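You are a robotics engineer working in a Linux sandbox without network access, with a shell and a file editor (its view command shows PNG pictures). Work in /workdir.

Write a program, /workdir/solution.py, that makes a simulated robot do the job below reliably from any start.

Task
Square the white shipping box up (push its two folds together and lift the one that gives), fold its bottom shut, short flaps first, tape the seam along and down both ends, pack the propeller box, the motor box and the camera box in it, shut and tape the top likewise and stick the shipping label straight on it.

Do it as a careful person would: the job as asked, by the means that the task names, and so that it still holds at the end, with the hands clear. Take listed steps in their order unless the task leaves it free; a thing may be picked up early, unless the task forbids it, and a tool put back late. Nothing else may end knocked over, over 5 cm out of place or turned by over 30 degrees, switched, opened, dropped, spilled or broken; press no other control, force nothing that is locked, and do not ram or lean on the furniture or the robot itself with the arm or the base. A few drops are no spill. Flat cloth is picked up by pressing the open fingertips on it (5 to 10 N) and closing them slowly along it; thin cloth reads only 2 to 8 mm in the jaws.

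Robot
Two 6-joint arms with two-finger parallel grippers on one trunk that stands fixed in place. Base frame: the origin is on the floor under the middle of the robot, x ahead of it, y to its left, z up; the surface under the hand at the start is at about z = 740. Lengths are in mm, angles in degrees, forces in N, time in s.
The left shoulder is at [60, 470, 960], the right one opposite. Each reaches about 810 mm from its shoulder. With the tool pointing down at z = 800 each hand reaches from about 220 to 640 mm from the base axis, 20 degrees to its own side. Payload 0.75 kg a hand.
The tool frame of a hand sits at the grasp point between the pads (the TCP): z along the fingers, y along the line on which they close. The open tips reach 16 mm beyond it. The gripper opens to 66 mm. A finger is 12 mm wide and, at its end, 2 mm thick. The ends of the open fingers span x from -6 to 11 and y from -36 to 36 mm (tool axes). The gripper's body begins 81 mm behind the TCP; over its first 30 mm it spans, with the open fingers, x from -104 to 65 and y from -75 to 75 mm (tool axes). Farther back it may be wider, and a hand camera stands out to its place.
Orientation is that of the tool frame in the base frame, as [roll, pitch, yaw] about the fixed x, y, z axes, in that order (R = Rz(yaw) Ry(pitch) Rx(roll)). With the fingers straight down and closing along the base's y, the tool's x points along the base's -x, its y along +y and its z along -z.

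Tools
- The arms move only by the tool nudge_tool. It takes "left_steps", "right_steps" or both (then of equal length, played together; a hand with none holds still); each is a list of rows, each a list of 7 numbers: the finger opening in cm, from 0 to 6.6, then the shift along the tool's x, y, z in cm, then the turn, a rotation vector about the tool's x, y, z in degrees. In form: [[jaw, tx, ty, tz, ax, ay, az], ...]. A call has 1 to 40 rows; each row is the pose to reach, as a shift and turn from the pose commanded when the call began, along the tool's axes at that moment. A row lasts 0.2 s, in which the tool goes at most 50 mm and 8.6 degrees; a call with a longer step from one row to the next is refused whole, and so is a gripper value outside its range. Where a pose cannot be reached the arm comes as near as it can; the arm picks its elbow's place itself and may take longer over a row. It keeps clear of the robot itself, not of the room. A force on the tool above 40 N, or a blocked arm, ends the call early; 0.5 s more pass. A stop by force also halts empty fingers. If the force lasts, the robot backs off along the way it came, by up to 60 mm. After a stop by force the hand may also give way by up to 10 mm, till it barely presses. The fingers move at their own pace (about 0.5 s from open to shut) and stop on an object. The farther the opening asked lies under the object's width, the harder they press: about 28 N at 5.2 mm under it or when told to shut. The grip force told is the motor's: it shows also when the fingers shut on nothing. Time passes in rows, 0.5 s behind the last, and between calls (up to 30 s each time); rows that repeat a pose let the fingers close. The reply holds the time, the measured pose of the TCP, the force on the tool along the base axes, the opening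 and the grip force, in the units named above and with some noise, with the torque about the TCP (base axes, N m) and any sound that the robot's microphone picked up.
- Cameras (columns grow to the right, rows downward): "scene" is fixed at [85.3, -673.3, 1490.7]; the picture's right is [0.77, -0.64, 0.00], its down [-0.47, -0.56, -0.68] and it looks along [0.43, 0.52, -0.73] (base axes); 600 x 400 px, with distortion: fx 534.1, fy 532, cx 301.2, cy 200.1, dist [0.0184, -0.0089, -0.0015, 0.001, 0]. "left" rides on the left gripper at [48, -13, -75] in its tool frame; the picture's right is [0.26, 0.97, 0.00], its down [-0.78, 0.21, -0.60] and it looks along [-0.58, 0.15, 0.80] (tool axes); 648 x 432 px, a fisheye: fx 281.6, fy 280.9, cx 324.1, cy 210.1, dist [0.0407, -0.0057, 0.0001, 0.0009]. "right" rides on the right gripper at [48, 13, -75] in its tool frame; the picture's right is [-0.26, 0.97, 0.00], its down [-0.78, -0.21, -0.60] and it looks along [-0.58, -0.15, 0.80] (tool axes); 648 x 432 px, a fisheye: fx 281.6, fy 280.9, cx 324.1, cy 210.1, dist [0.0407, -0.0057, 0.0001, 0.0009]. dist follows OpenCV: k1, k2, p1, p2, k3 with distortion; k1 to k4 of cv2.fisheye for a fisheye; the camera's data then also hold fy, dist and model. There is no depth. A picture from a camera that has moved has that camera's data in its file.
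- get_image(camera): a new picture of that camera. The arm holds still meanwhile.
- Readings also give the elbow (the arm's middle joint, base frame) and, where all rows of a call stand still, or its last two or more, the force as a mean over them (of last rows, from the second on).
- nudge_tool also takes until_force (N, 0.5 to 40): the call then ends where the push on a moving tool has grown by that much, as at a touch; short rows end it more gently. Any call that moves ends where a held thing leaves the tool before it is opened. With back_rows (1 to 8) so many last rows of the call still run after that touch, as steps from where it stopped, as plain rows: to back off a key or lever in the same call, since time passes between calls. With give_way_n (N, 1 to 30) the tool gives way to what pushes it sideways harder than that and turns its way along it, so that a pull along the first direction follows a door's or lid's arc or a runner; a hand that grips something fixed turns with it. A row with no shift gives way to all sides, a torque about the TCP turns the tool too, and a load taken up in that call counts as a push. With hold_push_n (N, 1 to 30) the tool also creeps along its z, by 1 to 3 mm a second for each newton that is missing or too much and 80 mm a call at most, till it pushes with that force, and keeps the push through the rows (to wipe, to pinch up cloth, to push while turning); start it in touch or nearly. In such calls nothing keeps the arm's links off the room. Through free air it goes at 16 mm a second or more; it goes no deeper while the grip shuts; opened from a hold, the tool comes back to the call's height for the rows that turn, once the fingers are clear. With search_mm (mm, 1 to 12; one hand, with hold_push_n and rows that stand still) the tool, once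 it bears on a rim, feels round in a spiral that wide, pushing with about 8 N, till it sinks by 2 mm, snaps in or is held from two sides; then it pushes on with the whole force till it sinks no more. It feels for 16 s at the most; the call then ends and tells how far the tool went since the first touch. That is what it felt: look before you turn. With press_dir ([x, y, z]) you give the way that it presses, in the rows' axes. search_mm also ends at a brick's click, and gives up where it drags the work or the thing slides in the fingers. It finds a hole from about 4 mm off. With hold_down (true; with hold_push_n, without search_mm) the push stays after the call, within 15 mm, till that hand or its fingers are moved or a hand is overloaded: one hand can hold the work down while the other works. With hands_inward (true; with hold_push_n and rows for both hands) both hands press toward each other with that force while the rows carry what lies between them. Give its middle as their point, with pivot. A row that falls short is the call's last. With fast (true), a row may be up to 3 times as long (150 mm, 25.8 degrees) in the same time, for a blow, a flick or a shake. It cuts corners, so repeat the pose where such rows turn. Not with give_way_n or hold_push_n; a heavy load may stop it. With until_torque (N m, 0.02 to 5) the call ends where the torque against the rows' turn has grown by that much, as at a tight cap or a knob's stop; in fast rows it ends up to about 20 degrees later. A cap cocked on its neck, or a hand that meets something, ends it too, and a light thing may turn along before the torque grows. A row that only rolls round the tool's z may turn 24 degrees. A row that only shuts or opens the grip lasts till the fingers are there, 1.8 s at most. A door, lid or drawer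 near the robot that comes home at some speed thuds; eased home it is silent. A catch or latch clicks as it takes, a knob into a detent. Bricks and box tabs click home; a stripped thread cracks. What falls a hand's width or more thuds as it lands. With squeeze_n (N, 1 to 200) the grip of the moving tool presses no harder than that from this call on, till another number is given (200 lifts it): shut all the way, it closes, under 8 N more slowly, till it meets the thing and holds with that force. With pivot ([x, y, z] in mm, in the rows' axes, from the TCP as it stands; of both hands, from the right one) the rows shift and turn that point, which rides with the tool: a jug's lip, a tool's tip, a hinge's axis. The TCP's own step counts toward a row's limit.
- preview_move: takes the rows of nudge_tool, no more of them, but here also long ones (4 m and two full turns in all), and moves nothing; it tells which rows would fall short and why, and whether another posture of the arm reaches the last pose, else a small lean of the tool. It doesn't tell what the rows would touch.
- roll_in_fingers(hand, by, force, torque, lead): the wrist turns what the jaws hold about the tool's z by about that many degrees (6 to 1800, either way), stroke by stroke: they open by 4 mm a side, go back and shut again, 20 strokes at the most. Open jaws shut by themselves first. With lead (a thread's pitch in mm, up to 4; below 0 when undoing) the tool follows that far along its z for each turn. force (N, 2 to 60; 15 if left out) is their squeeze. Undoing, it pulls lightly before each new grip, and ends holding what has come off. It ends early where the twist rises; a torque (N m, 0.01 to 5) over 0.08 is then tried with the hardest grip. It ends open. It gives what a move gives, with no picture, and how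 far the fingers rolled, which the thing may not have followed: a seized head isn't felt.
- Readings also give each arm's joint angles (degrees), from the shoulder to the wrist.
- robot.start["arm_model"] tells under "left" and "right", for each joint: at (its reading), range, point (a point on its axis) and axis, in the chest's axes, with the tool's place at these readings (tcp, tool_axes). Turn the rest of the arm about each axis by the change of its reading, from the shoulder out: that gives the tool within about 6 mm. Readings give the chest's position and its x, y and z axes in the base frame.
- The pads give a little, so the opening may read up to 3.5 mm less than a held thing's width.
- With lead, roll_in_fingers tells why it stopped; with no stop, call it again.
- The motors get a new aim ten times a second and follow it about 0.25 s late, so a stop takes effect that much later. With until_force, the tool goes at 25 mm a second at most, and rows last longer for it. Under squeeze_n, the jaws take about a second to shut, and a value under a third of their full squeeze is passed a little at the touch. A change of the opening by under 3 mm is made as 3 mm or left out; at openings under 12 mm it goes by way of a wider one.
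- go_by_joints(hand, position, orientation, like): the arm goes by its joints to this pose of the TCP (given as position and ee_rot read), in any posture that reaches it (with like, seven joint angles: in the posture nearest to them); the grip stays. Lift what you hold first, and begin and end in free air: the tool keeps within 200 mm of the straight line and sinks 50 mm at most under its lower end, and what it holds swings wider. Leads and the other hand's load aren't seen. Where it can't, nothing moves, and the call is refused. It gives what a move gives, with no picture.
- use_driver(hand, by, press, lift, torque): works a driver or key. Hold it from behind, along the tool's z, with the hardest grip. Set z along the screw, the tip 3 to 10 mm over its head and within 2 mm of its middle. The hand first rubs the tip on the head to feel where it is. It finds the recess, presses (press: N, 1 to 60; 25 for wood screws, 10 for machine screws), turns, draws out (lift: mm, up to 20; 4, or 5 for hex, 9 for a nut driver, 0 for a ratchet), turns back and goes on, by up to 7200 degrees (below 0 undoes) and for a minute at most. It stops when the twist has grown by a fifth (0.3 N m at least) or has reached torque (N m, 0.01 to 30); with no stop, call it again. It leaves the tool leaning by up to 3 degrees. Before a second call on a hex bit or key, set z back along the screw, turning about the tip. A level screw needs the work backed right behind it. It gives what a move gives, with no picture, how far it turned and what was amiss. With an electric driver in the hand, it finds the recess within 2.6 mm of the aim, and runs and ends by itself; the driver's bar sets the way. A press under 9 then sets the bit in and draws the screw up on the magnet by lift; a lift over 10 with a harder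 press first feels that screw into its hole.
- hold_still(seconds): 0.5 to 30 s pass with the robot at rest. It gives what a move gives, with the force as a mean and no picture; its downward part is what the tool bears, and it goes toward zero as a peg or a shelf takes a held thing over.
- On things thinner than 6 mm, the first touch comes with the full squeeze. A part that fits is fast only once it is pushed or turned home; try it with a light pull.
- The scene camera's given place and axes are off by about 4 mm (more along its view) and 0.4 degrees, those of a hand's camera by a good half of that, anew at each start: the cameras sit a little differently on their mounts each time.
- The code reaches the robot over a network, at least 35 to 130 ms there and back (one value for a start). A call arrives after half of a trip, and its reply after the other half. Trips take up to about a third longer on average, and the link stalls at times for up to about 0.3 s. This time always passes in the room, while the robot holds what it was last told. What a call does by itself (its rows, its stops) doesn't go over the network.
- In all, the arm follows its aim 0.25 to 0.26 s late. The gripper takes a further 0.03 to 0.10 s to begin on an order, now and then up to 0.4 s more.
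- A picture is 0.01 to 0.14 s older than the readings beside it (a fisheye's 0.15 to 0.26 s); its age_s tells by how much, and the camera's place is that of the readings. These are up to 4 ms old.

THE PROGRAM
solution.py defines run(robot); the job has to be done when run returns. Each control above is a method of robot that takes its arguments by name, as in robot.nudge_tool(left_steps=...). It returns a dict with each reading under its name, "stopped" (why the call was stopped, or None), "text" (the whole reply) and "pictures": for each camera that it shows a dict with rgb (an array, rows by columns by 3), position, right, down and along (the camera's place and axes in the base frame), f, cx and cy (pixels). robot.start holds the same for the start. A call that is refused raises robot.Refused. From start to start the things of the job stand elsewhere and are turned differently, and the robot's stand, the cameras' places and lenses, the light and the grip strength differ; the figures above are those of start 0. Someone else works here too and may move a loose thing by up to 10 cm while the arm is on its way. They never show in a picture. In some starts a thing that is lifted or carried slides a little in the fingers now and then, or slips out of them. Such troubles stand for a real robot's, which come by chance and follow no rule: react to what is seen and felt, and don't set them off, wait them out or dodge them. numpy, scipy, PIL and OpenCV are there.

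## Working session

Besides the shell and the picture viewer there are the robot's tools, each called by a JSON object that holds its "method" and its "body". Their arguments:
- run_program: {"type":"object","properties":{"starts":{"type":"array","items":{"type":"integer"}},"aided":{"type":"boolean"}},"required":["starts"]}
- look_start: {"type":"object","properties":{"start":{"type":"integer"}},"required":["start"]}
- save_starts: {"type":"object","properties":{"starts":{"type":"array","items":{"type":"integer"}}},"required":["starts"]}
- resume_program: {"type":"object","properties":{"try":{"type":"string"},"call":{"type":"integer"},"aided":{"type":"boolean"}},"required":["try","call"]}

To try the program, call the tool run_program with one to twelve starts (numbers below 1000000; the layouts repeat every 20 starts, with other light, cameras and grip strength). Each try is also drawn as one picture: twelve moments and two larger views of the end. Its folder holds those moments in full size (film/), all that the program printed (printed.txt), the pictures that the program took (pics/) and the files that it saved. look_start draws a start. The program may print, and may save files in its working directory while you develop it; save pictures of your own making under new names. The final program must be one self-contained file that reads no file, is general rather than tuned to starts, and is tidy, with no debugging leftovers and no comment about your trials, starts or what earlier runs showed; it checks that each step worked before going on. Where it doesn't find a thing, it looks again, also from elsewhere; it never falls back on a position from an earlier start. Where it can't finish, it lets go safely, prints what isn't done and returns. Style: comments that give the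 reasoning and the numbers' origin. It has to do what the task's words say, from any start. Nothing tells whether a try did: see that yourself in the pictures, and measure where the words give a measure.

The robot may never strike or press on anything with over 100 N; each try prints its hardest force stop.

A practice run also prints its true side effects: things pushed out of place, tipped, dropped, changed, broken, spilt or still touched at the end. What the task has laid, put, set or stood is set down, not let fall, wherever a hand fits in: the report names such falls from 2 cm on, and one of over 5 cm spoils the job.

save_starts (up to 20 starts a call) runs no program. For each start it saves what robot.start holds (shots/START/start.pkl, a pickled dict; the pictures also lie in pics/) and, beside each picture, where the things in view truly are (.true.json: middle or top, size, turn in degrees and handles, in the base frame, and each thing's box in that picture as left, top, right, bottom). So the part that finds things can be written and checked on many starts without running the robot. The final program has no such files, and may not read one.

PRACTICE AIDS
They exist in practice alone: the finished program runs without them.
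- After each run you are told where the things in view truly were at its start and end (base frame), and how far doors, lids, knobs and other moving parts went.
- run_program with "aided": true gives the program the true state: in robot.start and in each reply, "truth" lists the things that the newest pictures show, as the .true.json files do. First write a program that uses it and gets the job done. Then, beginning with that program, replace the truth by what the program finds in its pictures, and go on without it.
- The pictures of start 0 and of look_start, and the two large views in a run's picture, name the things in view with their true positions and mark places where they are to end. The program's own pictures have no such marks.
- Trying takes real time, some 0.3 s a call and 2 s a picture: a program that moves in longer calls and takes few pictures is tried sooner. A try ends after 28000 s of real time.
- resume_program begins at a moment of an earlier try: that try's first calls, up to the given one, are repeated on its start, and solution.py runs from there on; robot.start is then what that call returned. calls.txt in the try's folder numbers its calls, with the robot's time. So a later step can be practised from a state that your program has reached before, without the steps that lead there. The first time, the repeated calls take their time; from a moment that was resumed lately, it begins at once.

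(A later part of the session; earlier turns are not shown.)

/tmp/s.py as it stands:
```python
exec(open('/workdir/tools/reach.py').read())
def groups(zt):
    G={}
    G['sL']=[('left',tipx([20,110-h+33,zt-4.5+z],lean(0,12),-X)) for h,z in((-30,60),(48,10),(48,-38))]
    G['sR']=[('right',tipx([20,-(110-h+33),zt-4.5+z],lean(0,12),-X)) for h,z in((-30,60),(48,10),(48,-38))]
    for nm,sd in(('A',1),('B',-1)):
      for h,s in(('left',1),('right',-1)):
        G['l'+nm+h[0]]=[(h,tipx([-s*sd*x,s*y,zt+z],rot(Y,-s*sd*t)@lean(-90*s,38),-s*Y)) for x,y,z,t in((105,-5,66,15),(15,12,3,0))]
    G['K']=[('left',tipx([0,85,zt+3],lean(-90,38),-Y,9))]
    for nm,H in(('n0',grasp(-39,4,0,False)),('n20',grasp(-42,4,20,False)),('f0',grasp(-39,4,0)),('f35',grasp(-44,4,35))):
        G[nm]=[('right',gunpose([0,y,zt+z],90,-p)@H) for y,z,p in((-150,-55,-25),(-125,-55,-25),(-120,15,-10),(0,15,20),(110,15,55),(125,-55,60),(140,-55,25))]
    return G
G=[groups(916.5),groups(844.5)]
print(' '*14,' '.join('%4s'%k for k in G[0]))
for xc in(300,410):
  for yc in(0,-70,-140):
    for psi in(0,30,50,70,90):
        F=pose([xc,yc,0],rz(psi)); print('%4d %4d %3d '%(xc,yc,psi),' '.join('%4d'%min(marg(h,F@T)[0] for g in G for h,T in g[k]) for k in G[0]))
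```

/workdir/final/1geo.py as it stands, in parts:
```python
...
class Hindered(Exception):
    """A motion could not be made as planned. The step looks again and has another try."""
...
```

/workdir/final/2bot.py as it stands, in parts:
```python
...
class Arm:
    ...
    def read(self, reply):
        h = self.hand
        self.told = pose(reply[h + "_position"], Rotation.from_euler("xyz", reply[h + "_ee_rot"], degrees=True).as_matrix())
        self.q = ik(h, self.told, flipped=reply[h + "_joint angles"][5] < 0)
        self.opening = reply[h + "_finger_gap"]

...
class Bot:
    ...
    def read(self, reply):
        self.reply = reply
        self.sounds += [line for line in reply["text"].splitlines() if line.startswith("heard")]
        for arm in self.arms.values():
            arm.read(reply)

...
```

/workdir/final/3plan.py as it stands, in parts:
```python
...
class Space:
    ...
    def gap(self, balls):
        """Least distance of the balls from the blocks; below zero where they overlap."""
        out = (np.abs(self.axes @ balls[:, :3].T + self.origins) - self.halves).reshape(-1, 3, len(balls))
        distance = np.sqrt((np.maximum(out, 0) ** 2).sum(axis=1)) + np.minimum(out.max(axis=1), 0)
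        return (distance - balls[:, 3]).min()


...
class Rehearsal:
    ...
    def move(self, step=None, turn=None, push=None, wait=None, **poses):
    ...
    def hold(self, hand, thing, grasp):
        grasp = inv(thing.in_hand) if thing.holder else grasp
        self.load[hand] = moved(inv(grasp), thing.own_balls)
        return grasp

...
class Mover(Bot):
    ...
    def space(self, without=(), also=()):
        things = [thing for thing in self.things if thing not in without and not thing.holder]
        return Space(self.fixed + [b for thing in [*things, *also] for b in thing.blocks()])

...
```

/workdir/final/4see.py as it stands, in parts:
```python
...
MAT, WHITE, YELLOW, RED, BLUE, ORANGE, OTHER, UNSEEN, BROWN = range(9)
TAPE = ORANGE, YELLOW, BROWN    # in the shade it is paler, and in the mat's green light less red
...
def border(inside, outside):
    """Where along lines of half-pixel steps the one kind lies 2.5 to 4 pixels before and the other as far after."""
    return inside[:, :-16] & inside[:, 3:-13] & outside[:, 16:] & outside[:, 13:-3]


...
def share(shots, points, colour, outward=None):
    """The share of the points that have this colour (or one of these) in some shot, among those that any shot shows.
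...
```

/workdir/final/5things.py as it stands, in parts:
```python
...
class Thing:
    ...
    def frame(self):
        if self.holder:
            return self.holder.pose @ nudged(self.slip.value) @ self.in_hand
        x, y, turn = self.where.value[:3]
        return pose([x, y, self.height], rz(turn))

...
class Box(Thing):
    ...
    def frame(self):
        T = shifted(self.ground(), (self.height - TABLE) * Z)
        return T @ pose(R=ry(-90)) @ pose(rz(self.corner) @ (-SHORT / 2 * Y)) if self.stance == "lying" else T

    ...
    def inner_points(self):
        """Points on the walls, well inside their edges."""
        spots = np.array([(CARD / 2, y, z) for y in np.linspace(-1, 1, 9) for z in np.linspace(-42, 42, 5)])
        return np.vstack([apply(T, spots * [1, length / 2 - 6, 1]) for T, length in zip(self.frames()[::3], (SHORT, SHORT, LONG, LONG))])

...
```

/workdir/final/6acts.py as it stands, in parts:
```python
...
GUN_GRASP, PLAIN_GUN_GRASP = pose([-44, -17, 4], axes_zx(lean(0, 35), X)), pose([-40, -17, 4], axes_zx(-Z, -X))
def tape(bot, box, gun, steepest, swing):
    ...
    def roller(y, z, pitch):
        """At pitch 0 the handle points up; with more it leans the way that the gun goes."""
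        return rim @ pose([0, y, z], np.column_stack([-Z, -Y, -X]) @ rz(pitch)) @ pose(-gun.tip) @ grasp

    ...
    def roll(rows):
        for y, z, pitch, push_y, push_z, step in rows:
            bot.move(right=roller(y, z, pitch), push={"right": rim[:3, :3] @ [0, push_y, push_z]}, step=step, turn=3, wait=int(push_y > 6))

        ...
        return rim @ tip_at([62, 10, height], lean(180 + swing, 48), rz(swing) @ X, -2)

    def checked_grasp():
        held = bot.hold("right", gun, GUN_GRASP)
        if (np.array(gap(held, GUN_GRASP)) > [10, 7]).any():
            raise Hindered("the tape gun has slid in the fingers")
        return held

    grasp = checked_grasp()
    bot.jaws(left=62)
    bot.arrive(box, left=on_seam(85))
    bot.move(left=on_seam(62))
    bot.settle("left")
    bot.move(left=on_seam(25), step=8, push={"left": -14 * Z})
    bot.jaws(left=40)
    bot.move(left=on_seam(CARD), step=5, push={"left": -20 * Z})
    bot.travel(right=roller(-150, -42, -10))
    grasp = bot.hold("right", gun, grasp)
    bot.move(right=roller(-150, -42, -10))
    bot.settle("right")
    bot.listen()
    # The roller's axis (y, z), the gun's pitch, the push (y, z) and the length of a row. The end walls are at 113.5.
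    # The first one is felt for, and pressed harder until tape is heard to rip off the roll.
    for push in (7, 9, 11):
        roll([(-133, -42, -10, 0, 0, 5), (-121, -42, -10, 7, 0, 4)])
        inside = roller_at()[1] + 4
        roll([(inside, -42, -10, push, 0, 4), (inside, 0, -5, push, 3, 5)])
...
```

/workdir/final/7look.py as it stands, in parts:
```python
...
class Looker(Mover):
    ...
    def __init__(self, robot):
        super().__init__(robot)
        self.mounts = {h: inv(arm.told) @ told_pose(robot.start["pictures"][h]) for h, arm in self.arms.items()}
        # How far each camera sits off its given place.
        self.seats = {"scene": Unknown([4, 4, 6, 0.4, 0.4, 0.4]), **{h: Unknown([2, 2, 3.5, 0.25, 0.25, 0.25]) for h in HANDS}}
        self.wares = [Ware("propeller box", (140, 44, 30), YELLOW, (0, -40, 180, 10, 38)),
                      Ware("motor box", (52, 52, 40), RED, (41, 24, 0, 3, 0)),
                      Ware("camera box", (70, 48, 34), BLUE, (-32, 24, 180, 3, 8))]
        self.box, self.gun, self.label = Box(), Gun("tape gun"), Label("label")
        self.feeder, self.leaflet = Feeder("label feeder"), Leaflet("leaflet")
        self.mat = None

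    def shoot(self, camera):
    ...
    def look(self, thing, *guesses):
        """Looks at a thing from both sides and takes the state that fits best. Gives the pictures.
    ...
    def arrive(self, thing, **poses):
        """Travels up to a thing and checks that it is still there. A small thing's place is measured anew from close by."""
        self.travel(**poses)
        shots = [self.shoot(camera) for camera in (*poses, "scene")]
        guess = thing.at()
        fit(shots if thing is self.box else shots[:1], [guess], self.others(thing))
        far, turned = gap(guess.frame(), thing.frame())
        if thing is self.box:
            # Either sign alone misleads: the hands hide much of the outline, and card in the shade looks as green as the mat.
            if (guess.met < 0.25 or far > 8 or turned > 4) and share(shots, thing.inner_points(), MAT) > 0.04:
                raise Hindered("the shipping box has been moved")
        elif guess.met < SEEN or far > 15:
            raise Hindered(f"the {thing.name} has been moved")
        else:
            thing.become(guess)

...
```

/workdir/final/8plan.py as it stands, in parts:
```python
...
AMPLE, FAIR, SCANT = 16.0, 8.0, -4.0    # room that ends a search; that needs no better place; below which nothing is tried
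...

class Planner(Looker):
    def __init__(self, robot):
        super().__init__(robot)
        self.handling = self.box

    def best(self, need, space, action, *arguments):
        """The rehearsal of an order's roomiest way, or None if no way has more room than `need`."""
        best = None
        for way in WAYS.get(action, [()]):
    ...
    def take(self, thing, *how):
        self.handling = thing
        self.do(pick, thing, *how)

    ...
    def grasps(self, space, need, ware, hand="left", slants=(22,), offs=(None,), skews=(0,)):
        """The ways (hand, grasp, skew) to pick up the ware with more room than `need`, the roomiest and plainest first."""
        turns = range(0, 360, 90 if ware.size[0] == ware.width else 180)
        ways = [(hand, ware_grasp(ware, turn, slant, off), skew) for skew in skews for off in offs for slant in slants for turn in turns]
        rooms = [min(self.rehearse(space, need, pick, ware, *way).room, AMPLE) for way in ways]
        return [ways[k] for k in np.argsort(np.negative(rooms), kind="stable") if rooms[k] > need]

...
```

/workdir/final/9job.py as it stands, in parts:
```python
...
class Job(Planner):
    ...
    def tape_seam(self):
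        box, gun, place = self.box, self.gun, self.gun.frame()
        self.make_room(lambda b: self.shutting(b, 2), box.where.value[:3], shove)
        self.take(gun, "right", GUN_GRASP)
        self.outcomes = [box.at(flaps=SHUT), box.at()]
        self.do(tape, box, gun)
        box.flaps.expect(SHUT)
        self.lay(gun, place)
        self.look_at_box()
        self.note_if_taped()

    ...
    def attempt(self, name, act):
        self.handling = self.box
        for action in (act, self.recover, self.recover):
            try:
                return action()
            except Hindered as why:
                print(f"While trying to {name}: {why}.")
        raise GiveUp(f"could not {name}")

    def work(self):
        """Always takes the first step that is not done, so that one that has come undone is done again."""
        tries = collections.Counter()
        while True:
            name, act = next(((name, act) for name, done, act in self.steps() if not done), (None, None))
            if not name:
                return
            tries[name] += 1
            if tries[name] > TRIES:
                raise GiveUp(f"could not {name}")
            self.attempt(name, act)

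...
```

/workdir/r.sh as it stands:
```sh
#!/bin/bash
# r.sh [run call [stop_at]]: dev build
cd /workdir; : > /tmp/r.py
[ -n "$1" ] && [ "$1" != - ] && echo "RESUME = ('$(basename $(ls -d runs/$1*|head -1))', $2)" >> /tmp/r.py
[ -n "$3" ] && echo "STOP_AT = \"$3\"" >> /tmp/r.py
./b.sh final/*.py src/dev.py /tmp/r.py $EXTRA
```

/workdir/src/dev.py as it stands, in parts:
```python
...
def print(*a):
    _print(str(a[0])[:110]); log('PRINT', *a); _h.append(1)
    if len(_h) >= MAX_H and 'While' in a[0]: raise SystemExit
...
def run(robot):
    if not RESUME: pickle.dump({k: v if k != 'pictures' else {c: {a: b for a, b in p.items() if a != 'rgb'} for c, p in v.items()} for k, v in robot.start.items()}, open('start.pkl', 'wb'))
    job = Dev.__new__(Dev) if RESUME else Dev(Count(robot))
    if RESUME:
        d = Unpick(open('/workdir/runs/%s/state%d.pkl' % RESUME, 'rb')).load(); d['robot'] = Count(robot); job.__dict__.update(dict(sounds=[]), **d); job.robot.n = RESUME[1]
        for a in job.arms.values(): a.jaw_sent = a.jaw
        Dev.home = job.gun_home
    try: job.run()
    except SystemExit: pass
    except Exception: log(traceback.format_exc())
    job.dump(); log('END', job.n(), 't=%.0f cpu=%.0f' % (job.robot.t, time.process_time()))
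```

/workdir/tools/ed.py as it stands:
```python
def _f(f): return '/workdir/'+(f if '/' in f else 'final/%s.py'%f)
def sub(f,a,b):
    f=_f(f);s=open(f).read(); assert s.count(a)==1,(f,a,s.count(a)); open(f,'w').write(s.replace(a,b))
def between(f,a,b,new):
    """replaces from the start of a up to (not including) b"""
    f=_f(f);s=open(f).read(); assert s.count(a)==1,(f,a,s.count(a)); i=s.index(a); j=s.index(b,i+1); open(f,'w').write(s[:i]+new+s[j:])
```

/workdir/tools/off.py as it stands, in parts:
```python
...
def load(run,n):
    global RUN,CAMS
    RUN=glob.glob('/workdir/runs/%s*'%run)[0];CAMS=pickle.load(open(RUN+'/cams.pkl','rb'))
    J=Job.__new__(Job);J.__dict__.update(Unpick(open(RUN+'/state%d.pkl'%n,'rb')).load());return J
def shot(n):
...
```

View /workdir/v/m.png

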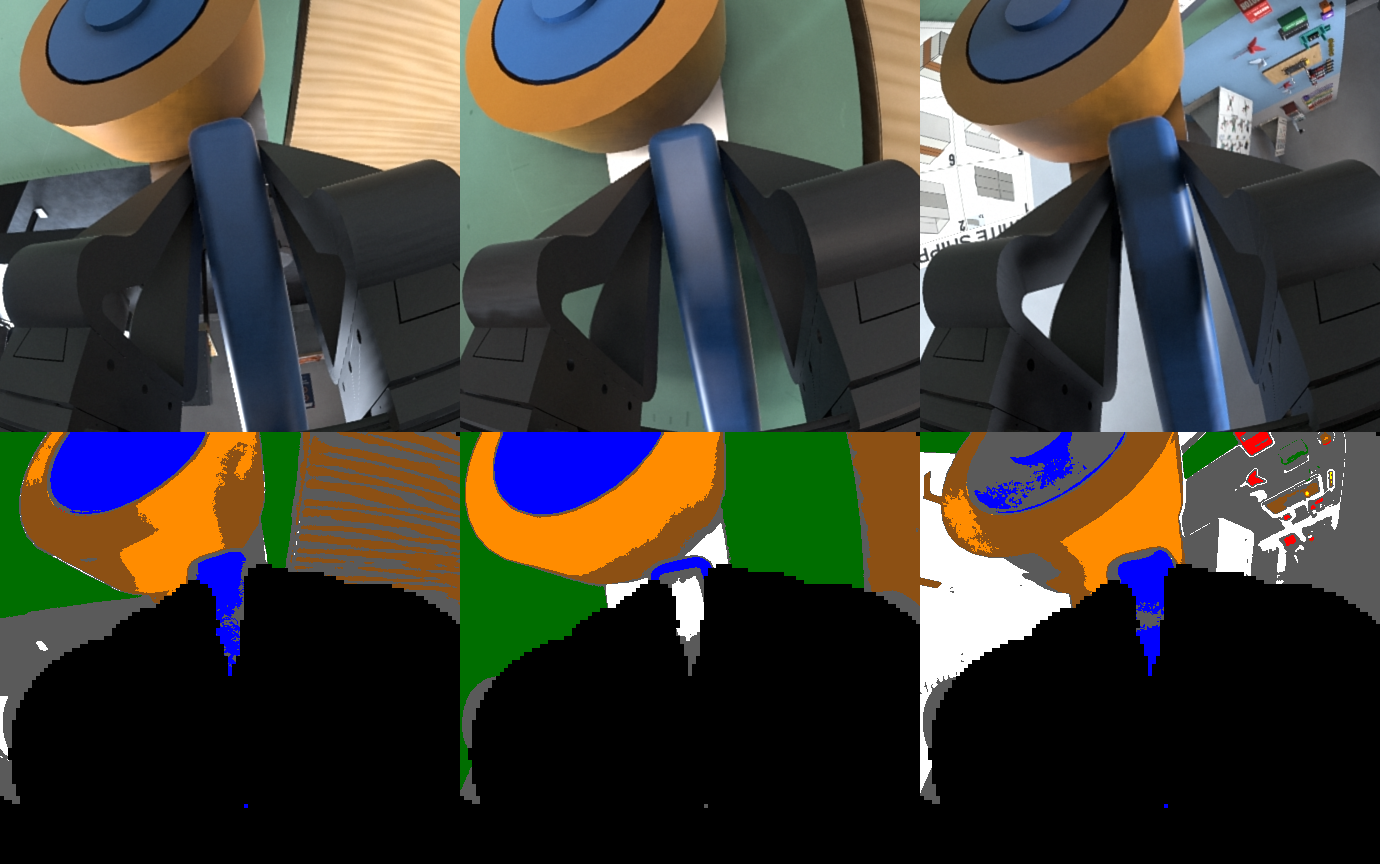

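```bash
cd /workdir; sed -n '1,245p' final/4see.py
```

```text
# ---------------------------------------------------------------------------------------------------------------
# Seeing. Things are convex solids of known size and colour. Their outlines are matched to the edges in the
# pictures, and one least-squares fit places the things and the cameras (and so corrects the arms' readings).

MAT, WHITE, YELLOW, RED, BLUE, ORANGE, OTHER, UNSEEN, BROWN = range(9)
TAPE = ORANGE, YELLOW, BROWN    # in the shade it is paler, and in the mat's green light less red


def project(cam, pose_cam, pts):
    """Pixels of base-frame points; NaN for those that the lens does not show."""
    p = apply(inv(pose_cam), np.atleast_2d(pts))
    k = cam["dist"]
    if cam["model"] == "fisheye":
        r = np.maximum(np.hypot(p[:, 0], p[:, 1]), 1e-9)
        t = np.arctan2(r, p[:, 2])
        t2 = t * t
        s = t * (1 + t2 * (k[0] + t2 * (k[1] + t2 * (k[2] + t2 * k[3])))) / r
        x, y = p[:, 0] * s, p[:, 1] * s
    else:
        z = np.maximum(p[:, 2], 1.0)
        a, b = np.clip(p[:, 0] / z, -1.5, 1.5), np.clip(p[:, 1] / z, -1.5, 1.5)
        r2 = a * a + b * b
        s = 1 + r2 * (k[0] + r2 * (k[1] + r2 * k[4]))
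        x = a * s + 2 * k[2] * a * b + k[3] * (r2 + 2 * a * a)
        y = b * s + k[2] * (r2 + 2 * b * b) + 2 * k[3] * a * b
    return np.column_stack([cam["f"] * x + cam["cx"], cam["fy"] * y + cam["cy"]])


def rays(cam, pose_cam, px):
    px = np.asarray(px, float).reshape(-1, 1, 2)
    K = np.array([[cam["f"], 0, cam["cx"]], [0, cam["fy"], cam["cy"]], [0, 0, 1]])
    undistort = cv2.fisheye.undistortPoints if cam["model"] == "fisheye" else cv2.undistortPoints
    n = undistort(px, K, np.asarray(cam["dist"], float)).reshape(-1, 2)
    d = np.column_stack([n, np.ones(len(n))])
    return d / np.linalg.norm(d, axis=1, keepdims=True) @ pose_cam[:3, :3].T


def told_pose(cam):
    R = np.column_stack([cam["right"], cam["down"], cam["along"]])
    u, _, vt = np.linalg.svd(R)
    return pose(cam["position"], u @ vt)


def colours(rgb):
    """Colour class of each pixel. Logarithms of channel ratios do not change with brightness."""
    level = np.log(cv2.GaussianBlur(rgb, (0, 0), 0.8).astype(np.float32) + 4)
    green = level[..., 1]
    r, b = level[..., 0] - green, level[..., 2] - green
    mat = (r + b < -0.25) & (r + b > -0.7) & (np.abs(r - b + 0.13) < 0.33)
    lit = green > 3.5
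    shade = np.median(green[mat & lit]) if (mat & lit).sum() > 3000 else 4.7
    kinds = {MAT: mat & lit,
             WHITE: (np.abs(r + b) < 0.2) & (np.abs(r - b) < 0.33) & (green > shade - 0.1),
             YELLOW: (b < -0.5) & (r < -0.27 * b) & (r > -0.2),
             ORANGE: (b < -0.47) & (r > -0.27 * b) & (r < -0.9 * b),
             RED: (r > 0.35) & (b > -0.4 * r) & (b < 0.3),
             BLUE: (b - r > 0.6) & (b > 0.22),
             BROWN: (r - b > 0.42) & (r > 0) & lit}
    return np.select(list(kinds.values()), list(kinds), OTHER).astype(np.uint8)


class Shot:
    """A picture, and the camera's pose as a function of the unknowns. `balls` cover the robot."""

    def __init__(self, picture, carrier, unknowns, balls):
        self.lens, self.rgb, self.carrier = picture, picture["rgb"], carrier
        self.play = Unknown([0.7] * 3 + [0.12] * 3)
        self.unknowns = [*unknowns, self.play]
        height, width = self.rgb.shape[:2]
        coarse = np.mgrid[2:height:4, 2:width:4][::-1].transpose(1, 2, 0)
        T = self.frames()[0]
        sight = self.sight = rays(picture, T, coarse)
        balls = balls[np.linalg.norm(balls[:, :3] - T[:3, 3], axis=1) > balls[:, 3] + 12]
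        to_ball = balls[:, :3] - T[:3, 3]
        distance = np.linalg.norm(to_ball, axis=1)
        cover = np.cos(np.arcsin(balls[:, 3] / distance) + np.radians(1.5))
        hidden = (sight @ (to_ball.T / distance) > cover).any(axis=1)
        # The fisheyes are black beyond some 63 degrees from their axis.
        hidden |= sight @ T[:3, 2] < np.cos(np.radians(61))
        self.kind = colours(self.rgb)
        self.kind[cv2.resize(hidden.reshape(coarse.shape[:2]).astype(np.uint8), (width, height), interpolation=cv2.INTER_NEAREST) > 0] = UNSEEN

    def frames(self):
        return [self.carrier() @ nudged(self.play.value)]

    def pixels(self, points):
        return project(self.lens, self.frames()[0], points)

    def kind_at(self, px):
        px = np.clip(px, -9, 9999).astype(np.float32)
        return cv2.remap(self.kind, px[..., 0], px[..., 1], cv2.INTER_NEAREST, borderValue=UNSEEN)

    def covered_by(self, things):
        """Which of the sight lines, one to every fourth pixel each way, meet the things."""
        eye = self.frames()[0][:3, 3]
        cones = [outline(apply(T, cuboid(2 * half)), eye)[1] for thing in things for T, half in thing.blocks()]
        return np.any([within(normals, self.sight) for normals in cones], axis=0)


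def outline(corners, eye):
    """The silhouette of a convex solid: its corners from the eye, and outward normals of the planes through its sides."""
    sight = corners - eye
    middle = sight.mean(axis=0)
    flat = sight @ axes_zx(middle, [0.3, 0.9, 0.1])
    flat = 1000 * flat[:, :2] / np.maximum(flat[:, 2:], 5)
    ring = sight[cv2.convexHull(flat.astype(np.float32), returnPoints=False).ravel()]
    normals = np.cross(ring, np.roll(ring, -1, axis=0))
    normals /= np.maximum(np.linalg.norm(normals, axis=1, keepdims=True), 1e-9)
    return ring, normals * -np.sign(normals @ middle)[:, None]


def within(normals, sight):
    return (sight @ normals.T < 0).all(axis=1)


def border(inside, outside):
    """Where along lines of half-pixel steps the one kind lies 2.5 to 4 pixels before and the other as far after."""
    return inside[:, :-16] & inside[:, 3:-13] & outside[:, 16:] & outside[:, 13:-3]


def edge_matches(shot, things, others, reach):
    """Samples the things' outlines and seeks each sample's edge up to `reach` pixels along its normal.

    Gives per thing: the solid's number, the point, its normal, and how far out the edge was seen (pixels; NaN if not).
    """
    T, f = shot.frames()[0], shot.lens["f"]
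    eye = T[:3, 3]
    cones = [(thing, k, colour, *outline(corners, eye)) for thing in [*things, *others] for k, (corners, colour) in enumerate(thing.solids())]
    found = {}
    for thing in things:
        parts = []
        for owner, k, colour, ring, normals in cones:
            if owner is thing:
                side = np.roll(ring, -1, axis=0) - ring
                ends = np.cumsum(np.linalg.norm(np.cross(ring, side), axis=1) / (ring ** 2).sum(axis=1) * f)
                along = np.interp(np.arange(2.0, ends[-1], 4.0), np.r_[0, ends], np.arange(len(ends) + 1))
                i = along.astype(int)
                parts.append(np.column_stack([ring[i] + (along - i)[:, None] * side[i], normals[i], np.tile([k, colour], (len(i), 1))]))
        sight, normal, (solid, colour) = (lambda a: (a[:, :3], a[:, 3:6], a[:, 6:].T.astype(int)))(np.vstack(parts))
        pixel = np.linalg.norm(sight, axis=1, keepdims=True) / f
        free = sight @ T[:3, 2] > 0.3 * f * pixel[:, 0]
        for out in (0.3, 4 + reach / 2):
            for cone in cones:
                free &= ~within(cone[4], sight + out * pixel * normal)
        px = project(shot.lens, T, eye + sight)
        free &= shot.kind_at(px[None])[0] != UNSEEN if len(px) else free
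        if free.sum() < 3:
            continue
        sight, normal, solid, colour, pixel, px = (a[free] for a in (sight, normal, solid, colour, pixel, px))
        across = project(shot.lens, T, eye + sight + pixel * normal) - px
        steps = np.arange(-reach - 4, reach + 4.1, 0.5)
        line = (px[:, None] + across[:, None] * steps[:, None]).astype(np.float32)
        kind = shot.kind_at(line)
        own = kind == colour[:, None]
        # White card in the shade has no colour of its own, but it still stands out against the mat.
        edge = border(own, ~own & (kind != UNSEEN)) | border(own | (kind == OTHER), kind == MAT) & (colour[:, None] == WHITE)
        rgb = cv2.remap(shot.rgb, line[..., 0], line[..., 1], cv2.INTER_LINEAR).astype(np.float32)
        change = np.linalg.norm(rgb[:, 10:-6] - rgb[:, 6:-10], axis=2)
        steps = steps[8:-8]
        score = change * edge * np.exp(-(steps / reach) ** 2)
        rows, j = np.arange(len(px)), np.clip(score.argmax(axis=1), 1, len(steps) - 2)
        before, peak, after = (change[rows, j + d] for d in (-1, 0, 1))
        offset = steps[j] + 0.5 * np.clip(0.5 * (before - after) / np.minimum(before - 2 * peak + after, -1e-3), -1, 1)
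        good = (score.max(axis=1) > 8) & (peak >= np.maximum(before, after) - 2)
        found[thing] = (solid, eye + sight, normal, np.where(good, offset, np.nan))
    return found


def twists(owner, columns, size):
    """How the owner's frames shift and turn (about the origin) with each of the free unknowns."""
    back = np.array([inv(T) for T in owner.frames()])
    out = np.zeros((len(back), 6, size))
    for unknown in owner.unknowns:
        for k, column in enumerate(columns.get(unknown, ())):
            unknown.value[k] += 1e-3
            D = (np.array(owner.frames()) @ back - np.eye(4)) / 1e-3
            unknown.value[k] -= 1e-3
            out[:, :, column] = np.column_stack([D[:, :3, 3], D[:, 2, 1], D[:, 0, 2], D[:, 1, 0]])
    return out


def adjust(matches, free, scatter):
    """One robust Gauss-Newton step on the `free` unknowns. `matches` holds what edge_matches gave for each shot."""
    ends = np.cumsum([len(u.value) for u in free])
    columns = {u: range(end - len(u.value), end) for u, end in zip(free, ends)}
    moves = {thing: twists(thing, columns, ends[-1]) for thing in {t for found in matches.values() for t in found}}
    J, offsets = [np.zeros((0, ends[-1]))], [np.zeros(0)]
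    for shot, found in matches.items():
        eye, camera = shot.frames()[0][:3, 3], twists(shot, columns, ends[-1])
        for thing, match in found.items():
            solid, point, normal, offset = (a[np.isfinite(match[3])] for a in match)
            slope = normal * shot.lens["f"] / np.linalg.norm(point - eye, axis=1, keepdims=True)
            J.append(np.einsum("ni,nik->nk", np.hstack([slope, np.cross(point, slope)]), (moves[thing] - camera)[solid]))
            offsets.append(offset)
    J, offsets = np.vstack(J), np.concatenate(offsets)
    firm = np.concatenate([u.spread for u in free]) ** -2.0
    pull = firm * np.concatenate([u.expected - u.value for u in free])
    step = np.zeros(ends[-1])
    for soft in scatter * vec(4, 2, 1.4, 1, 1):
        weight = 1 / (soft ** 2 + (offsets - J @ step) ** 2) / 3
        normal_matrix = J.T @ (weight[:, None] * J) + np.diag(firm)
        step = np.linalg.solve(normal_matrix, J.T @ (weight * offsets) + pull)
    doubt = np.sqrt(np.diag(np.linalg.inv(normal_matrix)))
    for u in free:
        u.value += step[columns[u]]
        u.doubt = doubt[columns[u]]


# How far (pixels) the edges are sought in each round of a fit.
NEAR, WIDE = (14, 10, 7, 5, 3, 3), (28, 20, 14, 10, 7, 5, 3, 3)


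def fit(shots, things, others=(), also=(), reaches=NEAR):
    """Fits the things (and the unknowns in `also`) to the shots; each then has the share of its outline that was met."""
    free = [u for thing in things for u in thing.unknowns] + [shot.play for shot in shots] + list(also)
    for reach in reaches:
        matches = {shot: edge_matches(shot, things, others, reach) for shot in shots}
        adjust(matches, free, max(0.5, reach / 7))
    for thing in things:
        offsets = np.concatenate([found[thing][3] for found in matches.values() if thing in found] + [np.full(10, np.nan)])
        thing.met = np.mean(np.abs(np.nan_to_num(offsets, nan=9)) < 1.5)


def seek(shots, thing, cell=4.0):
    """Puts the thing where its cross-sections have its colour in all shots and their surroundings have not."""
    turns = thing.turns
    thing.where.value[:3] = 0
    solids = thing.solids()
    rim = int(max(np.linalg.norm(corners[:, :2], axis=1).max() for corners, _ in solids) / cell) + 7
    xs, ys = (np.arange(low - rim * cell, high + rim * cell, cell) for low, high in thing.region)
    scores = np.zeros((len(turns), len(xs), len(ys)), np.float32)
    for z, colour in thing.levels:
        grid = np.stack([*np.meshgrid(xs, ys, indexing="ij"), np.full(scores.shape[1:], z)], axis=2).reshape(-1, 3)
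        votes, voters = np.full(scores.shape[1:], 0.1, np.float32), np.full(scores.shape[1:], 0.3, np.float32)
        for shot in shots:
            kind = shot.kind_at(shot.pixels(grid).reshape(len(xs), len(ys), 2))
            votes += (kind == colour) | (kind == OTHER) & thing.shaded
            voters += kind != UNSEEN
        # Closing fills in the lettering.
        cover, section = cv2.morphologyEx(votes / voters, cv2.MORPH_CLOSE, np.ones((7, 7), np.uint8)), []
        for corners in (corners for corners, c in solids if c == colour):
            height = corners[:, 2] - z
            section += [p for p, h in zip(corners, height) if abs(h) < 7]
```

```bash
cd /workdir; python3 - <<'E'
exec(open('/workdir/tools/ed.py').read())
sub('4see','''        # White card in the shade has no colour of its own, but it still stands out against the mat.
        edge = border(own, ~own & (kind != UNSEEN)) | border(own | (kind == OTHER), kind == MAT) & (colour[:, None] == WHITE)
''','''        edge = border(own, ~own & (kind != UNSEEN))
        # In the shade, white card has no colour of its own but stands out against the mat; so does the gun's hub against its roll.
        for shaded, around in (WHITE, MAT), (BLUE, TAPE):
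            edge |= border(own | (kind == OTHER), np.isin(kind, around)) & (colour[:, None] == shaded)
''')
sub('6acts','''    def checked_grasp():
        held = bot.hold("right", gun, GUN_GRASP)
        if (np.array(gap(held, GUN_GRASP)) > [10, 7]).any():
            raise Hindered("the tape gun has slid in the fingers")
        return held

    grasp = checked_grasp()
''','''    def checked_grasp():
        held = bot.hold("right", gun, GUN_GRASP)
        if (np.array(gap(held, GUN_GRASP)) > [12, 13]).any():
            raise Hindered("the tape gun has slid in the fingers")
        return held

    grasp = checked_grasp()
''')
sub('6acts','''    grasp = bot.hold("right", gun, grasp)
    bot.move(right=roller(-150, -42, -10))''','''    grasp = checked_grasp()
    bot.move(right=roller(-150, -42, -10))''')
sub('9job','''        self.take(gun, "right", GUN_GRASP)
''','''        self.take(gun, "right", GUN_GRASP)
        self.hold("right", gun, GUN_GRASP)
''')
# false alarms
sub('7look','''            if (guess.met < 0.25 or far > 8 or turned > 4) and share(shots, thing.inner_points(), MAT) > 0.04:
                raise Hindered("the shipping box has been moved")
''','''            suspect = (guess.met < 0.25 or far > 8 or turned > 4) and share(shots, thing.inner_points(), MAT) > 0.04
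            # An alarm is followed by a better look. If that found the box in its place, the alarm is not raised again.
            if suspect and (self.doubted is None or (np.array(gap(self.doubted, thing.frame())) > [7, 3]).any()):
                self.doubted = thing.frame()
                raise Hindered("the shipping box seems to have been moved")
''')
sub('7look','''        self.mat = None
''','''        self.mat = self.doubted = None
''')
E
grep -n "SCANT\|no room" final/*.py | cut -c1-190; grep -n "class Hindered" -B3 -A12 final/1geo.py; sed -n '/^class Mover/,$p' final/3plan.py
```

```text
final/8plan.py:7:AMPLE, FAIR, SCANT = 16.0, 8.0, -4.0    # room that ends a search; that needs no better place; below which nothing is tried
final/8plan.py:53:        best = self.best(SCANT, self.space([thing, *touching]), action, thing, *arguments)
final/8plan.py:55:            raise Hindered(f"no room to {action.__name__.replace('_', ' ')} the {thing.name}")
final/8plan.py:66:        self.do(*order, next((T for T in places if self.best(SCANT, self.space(), *order, T)), place))
final/8plan.py:84:        start = self.best(SCANT, space, transport, box, None, *details)
final/8plan.py:87:        # Getting there need be no roomier than setting out.
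final/8plan.py:102:                best, most, passable = there, min(room, way.room + allowance), way.room > SCANT
final/8plan.py:105:        return best if most > SCANT and passable else None
final/8plan.py:118:        for need, variety in (FAIR, ((0, 22, 40), (0,))), (FAIR, odd), (SCANT, (*odd, (0, 20, -20))):
final/9job.py:45:        return self.rehearse(self.space([self.gun]), SCANT, pick, gun, "right", GUN_GRASP).room
final/9job.py:82:            raise Hindered("no room to stand the box up")
final/9job.py:139:            raise Hindered("no room to turn the box over")
final/9job.py:154:        grasps = self.grasps(self.space([ware]), SCANT, ware)
final/9job.py:156:            raise Hindered(f"no room to pick up the {ware.name}")
final/9job.py:216:                if self.rehearse(Space(self.fixed), SCANT, lambda bot: bot.travel(**{h: away})).room > SCANT:
17-TABLE = 740.0
18-
19-
20:class Hindered(Exception):
21-    """A motion could not be made as planned. The step looks again and has another try."""
22-
23-
24-class GiveUp(Exception):
25-    """A step cannot be done."""
26-
27-
28-class Unknown:
29-    """Numbers that the pictures have to tell, with what is expected of them beforehand and how surely."""
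30-
31-    def __init__(self, spread, value=0.0):
32-        self.spread = np.array(spread, float)
class Mover(Bot):
    """Adds free travel that keeps clear of the things, of the robot's body and of the other arm."""

    def __init__(self, robot):
        super().__init__(robot)
        self.things, self.fixed = [], []
        self.chance = np.random.default_rng(0)

    def space(self, without=(), also=()):
        things = [thing for thing in self.things if thing not in without and not thing.holder]
        return Space(self.fixed + [b for thing in [*things, *also] for b in thing.blocks()])

    def pose(self, hand):
        return self.arms[hand].pose

    def load(self, hand):
        held = self.arms[hand].held
        return moved(held.in_hand, held.own_balls) if held else None

    def balls(self, hand):
        arm = self.arms[hand]
        return true_balls(arm, arm.q, arm.opening, self.load(hand))

    def release(self, hand):
        self.arms[hand].held.set_free()

    def sweep(self, balls):
        """Only a rehearsal needs to know."""

    def rehearse(self, space, need, action, *arguments):
        """Rehearses an action, and breaks off where it has no more room than `need`."""
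        rehearsal = Rehearsal(self.arms, space, need)
        try:
            action(rehearsal, *arguments)
        except Cramped:
            pass
        return rehearsal

    def route(self, hand, goal, margin=22.0):
        """Waypoints in joint space. Near its ends a route need be no clearer than the ends are; in a strait the margin shrinks."""
        arm, space, load = self.arms[hand], self.space(), self.load(hand)
        start, opening, theirs = arm.q, arm.opening, self.balls(other(hand))
        weights = vec(1, 1, 0.8, 0.35, 0.4, 0.25)

        def length(dq):
            return np.abs(dq * weights).sum(axis=-1)

        def lever(q):
            """With this lever (mm) the load's weight would turn it between the pads."""
            if not arm.held:
                return 0
            return abs(np.cross(apply(arm.held.in_hand, arm.held.middle) - [3.5, 0, 6], fk(hand, q)[2, :3])[1])

        # The weakest grip bears the tape gun on a lever of 45 mm.
        longest = max(40, lever(start), lever(goal)) + 1

        def gaps(q):
            balls = true_balls(arm, q, opening, load)
            return vec(space.gap(balls), (balls[:, 2] - balls[:, 3]).min() - TABLE, body_gap(arm, q, opening, balls),
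                       apart(balls, theirs) - 12, 99 * (lever(q) < longest))

        ends = [(q, gaps(q) - 1.5) for q in (start, goal)]

        def free(a, b):
            n = int(length(b - a) / 2) + 1
            for k in sorted(range(1, n + 1), key=lambda k: k * 0.618 % 1):
                q = a + (b - a) * k / n
                if (gaps(q) < np.minimum(margin, np.min([there + 1.2 * length(q - end) for end, there in ends], axis=0))).any():
                    return False
            return True

        if free(start, goal):
            return [start, goal]
        # Two trees grow toward each other from both ends (RRT-Connect); then the path is cut short.
        low = np.maximum(np.minimum(start, goal) - vec(30, 45, 45, 40, 40, 25), Q_MIN)
        high = np.minimum(np.maximum(start, goal) + vec(30, 15, 45, 40, 40, 25), Q_MAX)
        trees = [[[start]], [[goal]]]
        for count in range(1500):
            grow, meet = trees[count % 2], trees[1 - count % 2]
            sample = self.chance.uniform(low, high)
            near = grow[length(np.array([branch[-1] for branch in grow]) - sample).argmin()]
            new = near[-1] + min(1, self.chance.uniform(3, 40) / length(near[-1] - sample)) * (sample - near[-1])
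            if not free(near[-1], new):
                continue
            grow.append(near + [new])
            mate = meet[length(np.array([branch[-1] for branch in meet]) - new).argmin()]
            if free(new, mate[-1]):
                path = (grow[-1] + mate[::-1])[::-1 if count % 2 else 1]
                for _ in range(30):
                    i, j = sorted(self.chance.choice(len(path) - 1, 2, replace=False))
                    a, b = (path[k] + self.chance.uniform() * (path[k + 1] - path[k]) for k in (i, j))
                    if free(a, b):
                        path = path[:i + 1] + [a, b] + path[j + 1:]
                return path
        if margin > 10:
            return self.route(hand, goal, margin - 7)
        raise Hindered(f"no free way for the {hand} arm")

    def travel(self, **poses):
        """Takes the hands to these poses, first the one that the other would not stand in the way of.

        Jaws that are to close do so beforehand, those that are to open afterwards.
        """
        openings = {h: self.arms[h].jaw for h in poses}
        self.grip(**{h: min(opening, self.arms[h].jaw_sent) for h, opening in openings.items()})
        goals = {h: self.arms[h].joints_at(T) for h, T in poses.items()}
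        order = sorted(poses, key=lambda h: -apart(true_balls(self.arms[h], goals[h], OPEN, self.load(h)), self.balls(other(h))))
        for h in order:
            arm, path = self.arms[h], self.route(h, goals[h])
            fine = [a + (b - a) * s for a, b in zip(path, path[1:]) for s in np.linspace(0, 1, int(2 * np.abs(b - a).max()) + 2)[1:]]
            step, turn = (25, 5) if arm.held else (40, 7.5)
            rows = [arm.q]
            for q, after in zip(fine, fine[1:]):
                far, turned = gap(fk(h, rows[-1]), fk(h, after))
                if far > step or turned > turn or np.abs(after - rows[-1]).max() > 9:
                    rows.append(q)
            arm.trim = np.zeros(6)
            self.follow({h: rows[1:] + [goals[h]]})
        self.grip(**openings)
```

```bash
cd /workdir; python3 - <<'E'
exec(open('/workdir/tools/ed.py').read())
sub('1geo','''class GiveUp(Exception):''','''class NoRoom(Hindered):
    """No way was found that has room enough."""


class GiveUp(Exception):''')
for f in ('8plan','9job'):
    p='/workdir/final/%s.py'%f; s=open(p).read()
    s=s.replace('raise Hindered(f"no room','raise NoRoom(f"no room').replace('raise Hindered("no room','raise NoRoom("no room')
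    if f=='8plan':
        a=s.index('class Planner'); s=s[:a]+s[a:].replace('SCANT','self.scant').replace("self.handling = self.box\n\n    def best","self.handling, self.scant = self.box, SCANT\n\n    def best")
        s=s.replace("that needs no better place; below which nothing is tried","that needs no better place; that will do at a pinch")
    else:
        s=s.replace("grasps = self.grasps(self.space([ware]), SCANT, ware)","grasps = self.grasps(self.space([ware]), self.scant, ware)")
    open(p,'w').write(s)
sub('9job','''                print(f"While trying to {name}: {why}.")
''','''                print(f"While trying to {name}: {why}.")
                # The rehearsals err on the safe side by a centimetre.
                self.scant -= 4 * isinstance(why, NoRoom)
''')
sub('9job','''            tries[name] += 1
''','''            if not tries[name]:
                self.scant, self.doubted = SCANT, None
            tries[name] += 1
''')
E
sed -i "s/job.__dict__.update(dict(sounds=\[\]), \*\*d)/job.__dict__.update(dict(sounds=[], scant=SCANT, doubted=None), **d)/" src/dev.py
sed -i "s/J=Job.__new__(Job);J.__dict__.update(/J=Job.__new__(Job);J.scant=SCANT;J.doubted=None;J.__dict__.update(/" tools/off.py
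grep -n "scant" final/8plan.py | head -3; ./r.sh
```

```text
28:        self.handling, self.scant = self.box, SCANT
53:        best = self.best(self.scant, self.space([thing, *touching]), action, thing, *arguments)
66:        self.do(*order, next((T for T in places if self.best(self.scant, self.space(), *order, T)), place))
built 2413
```

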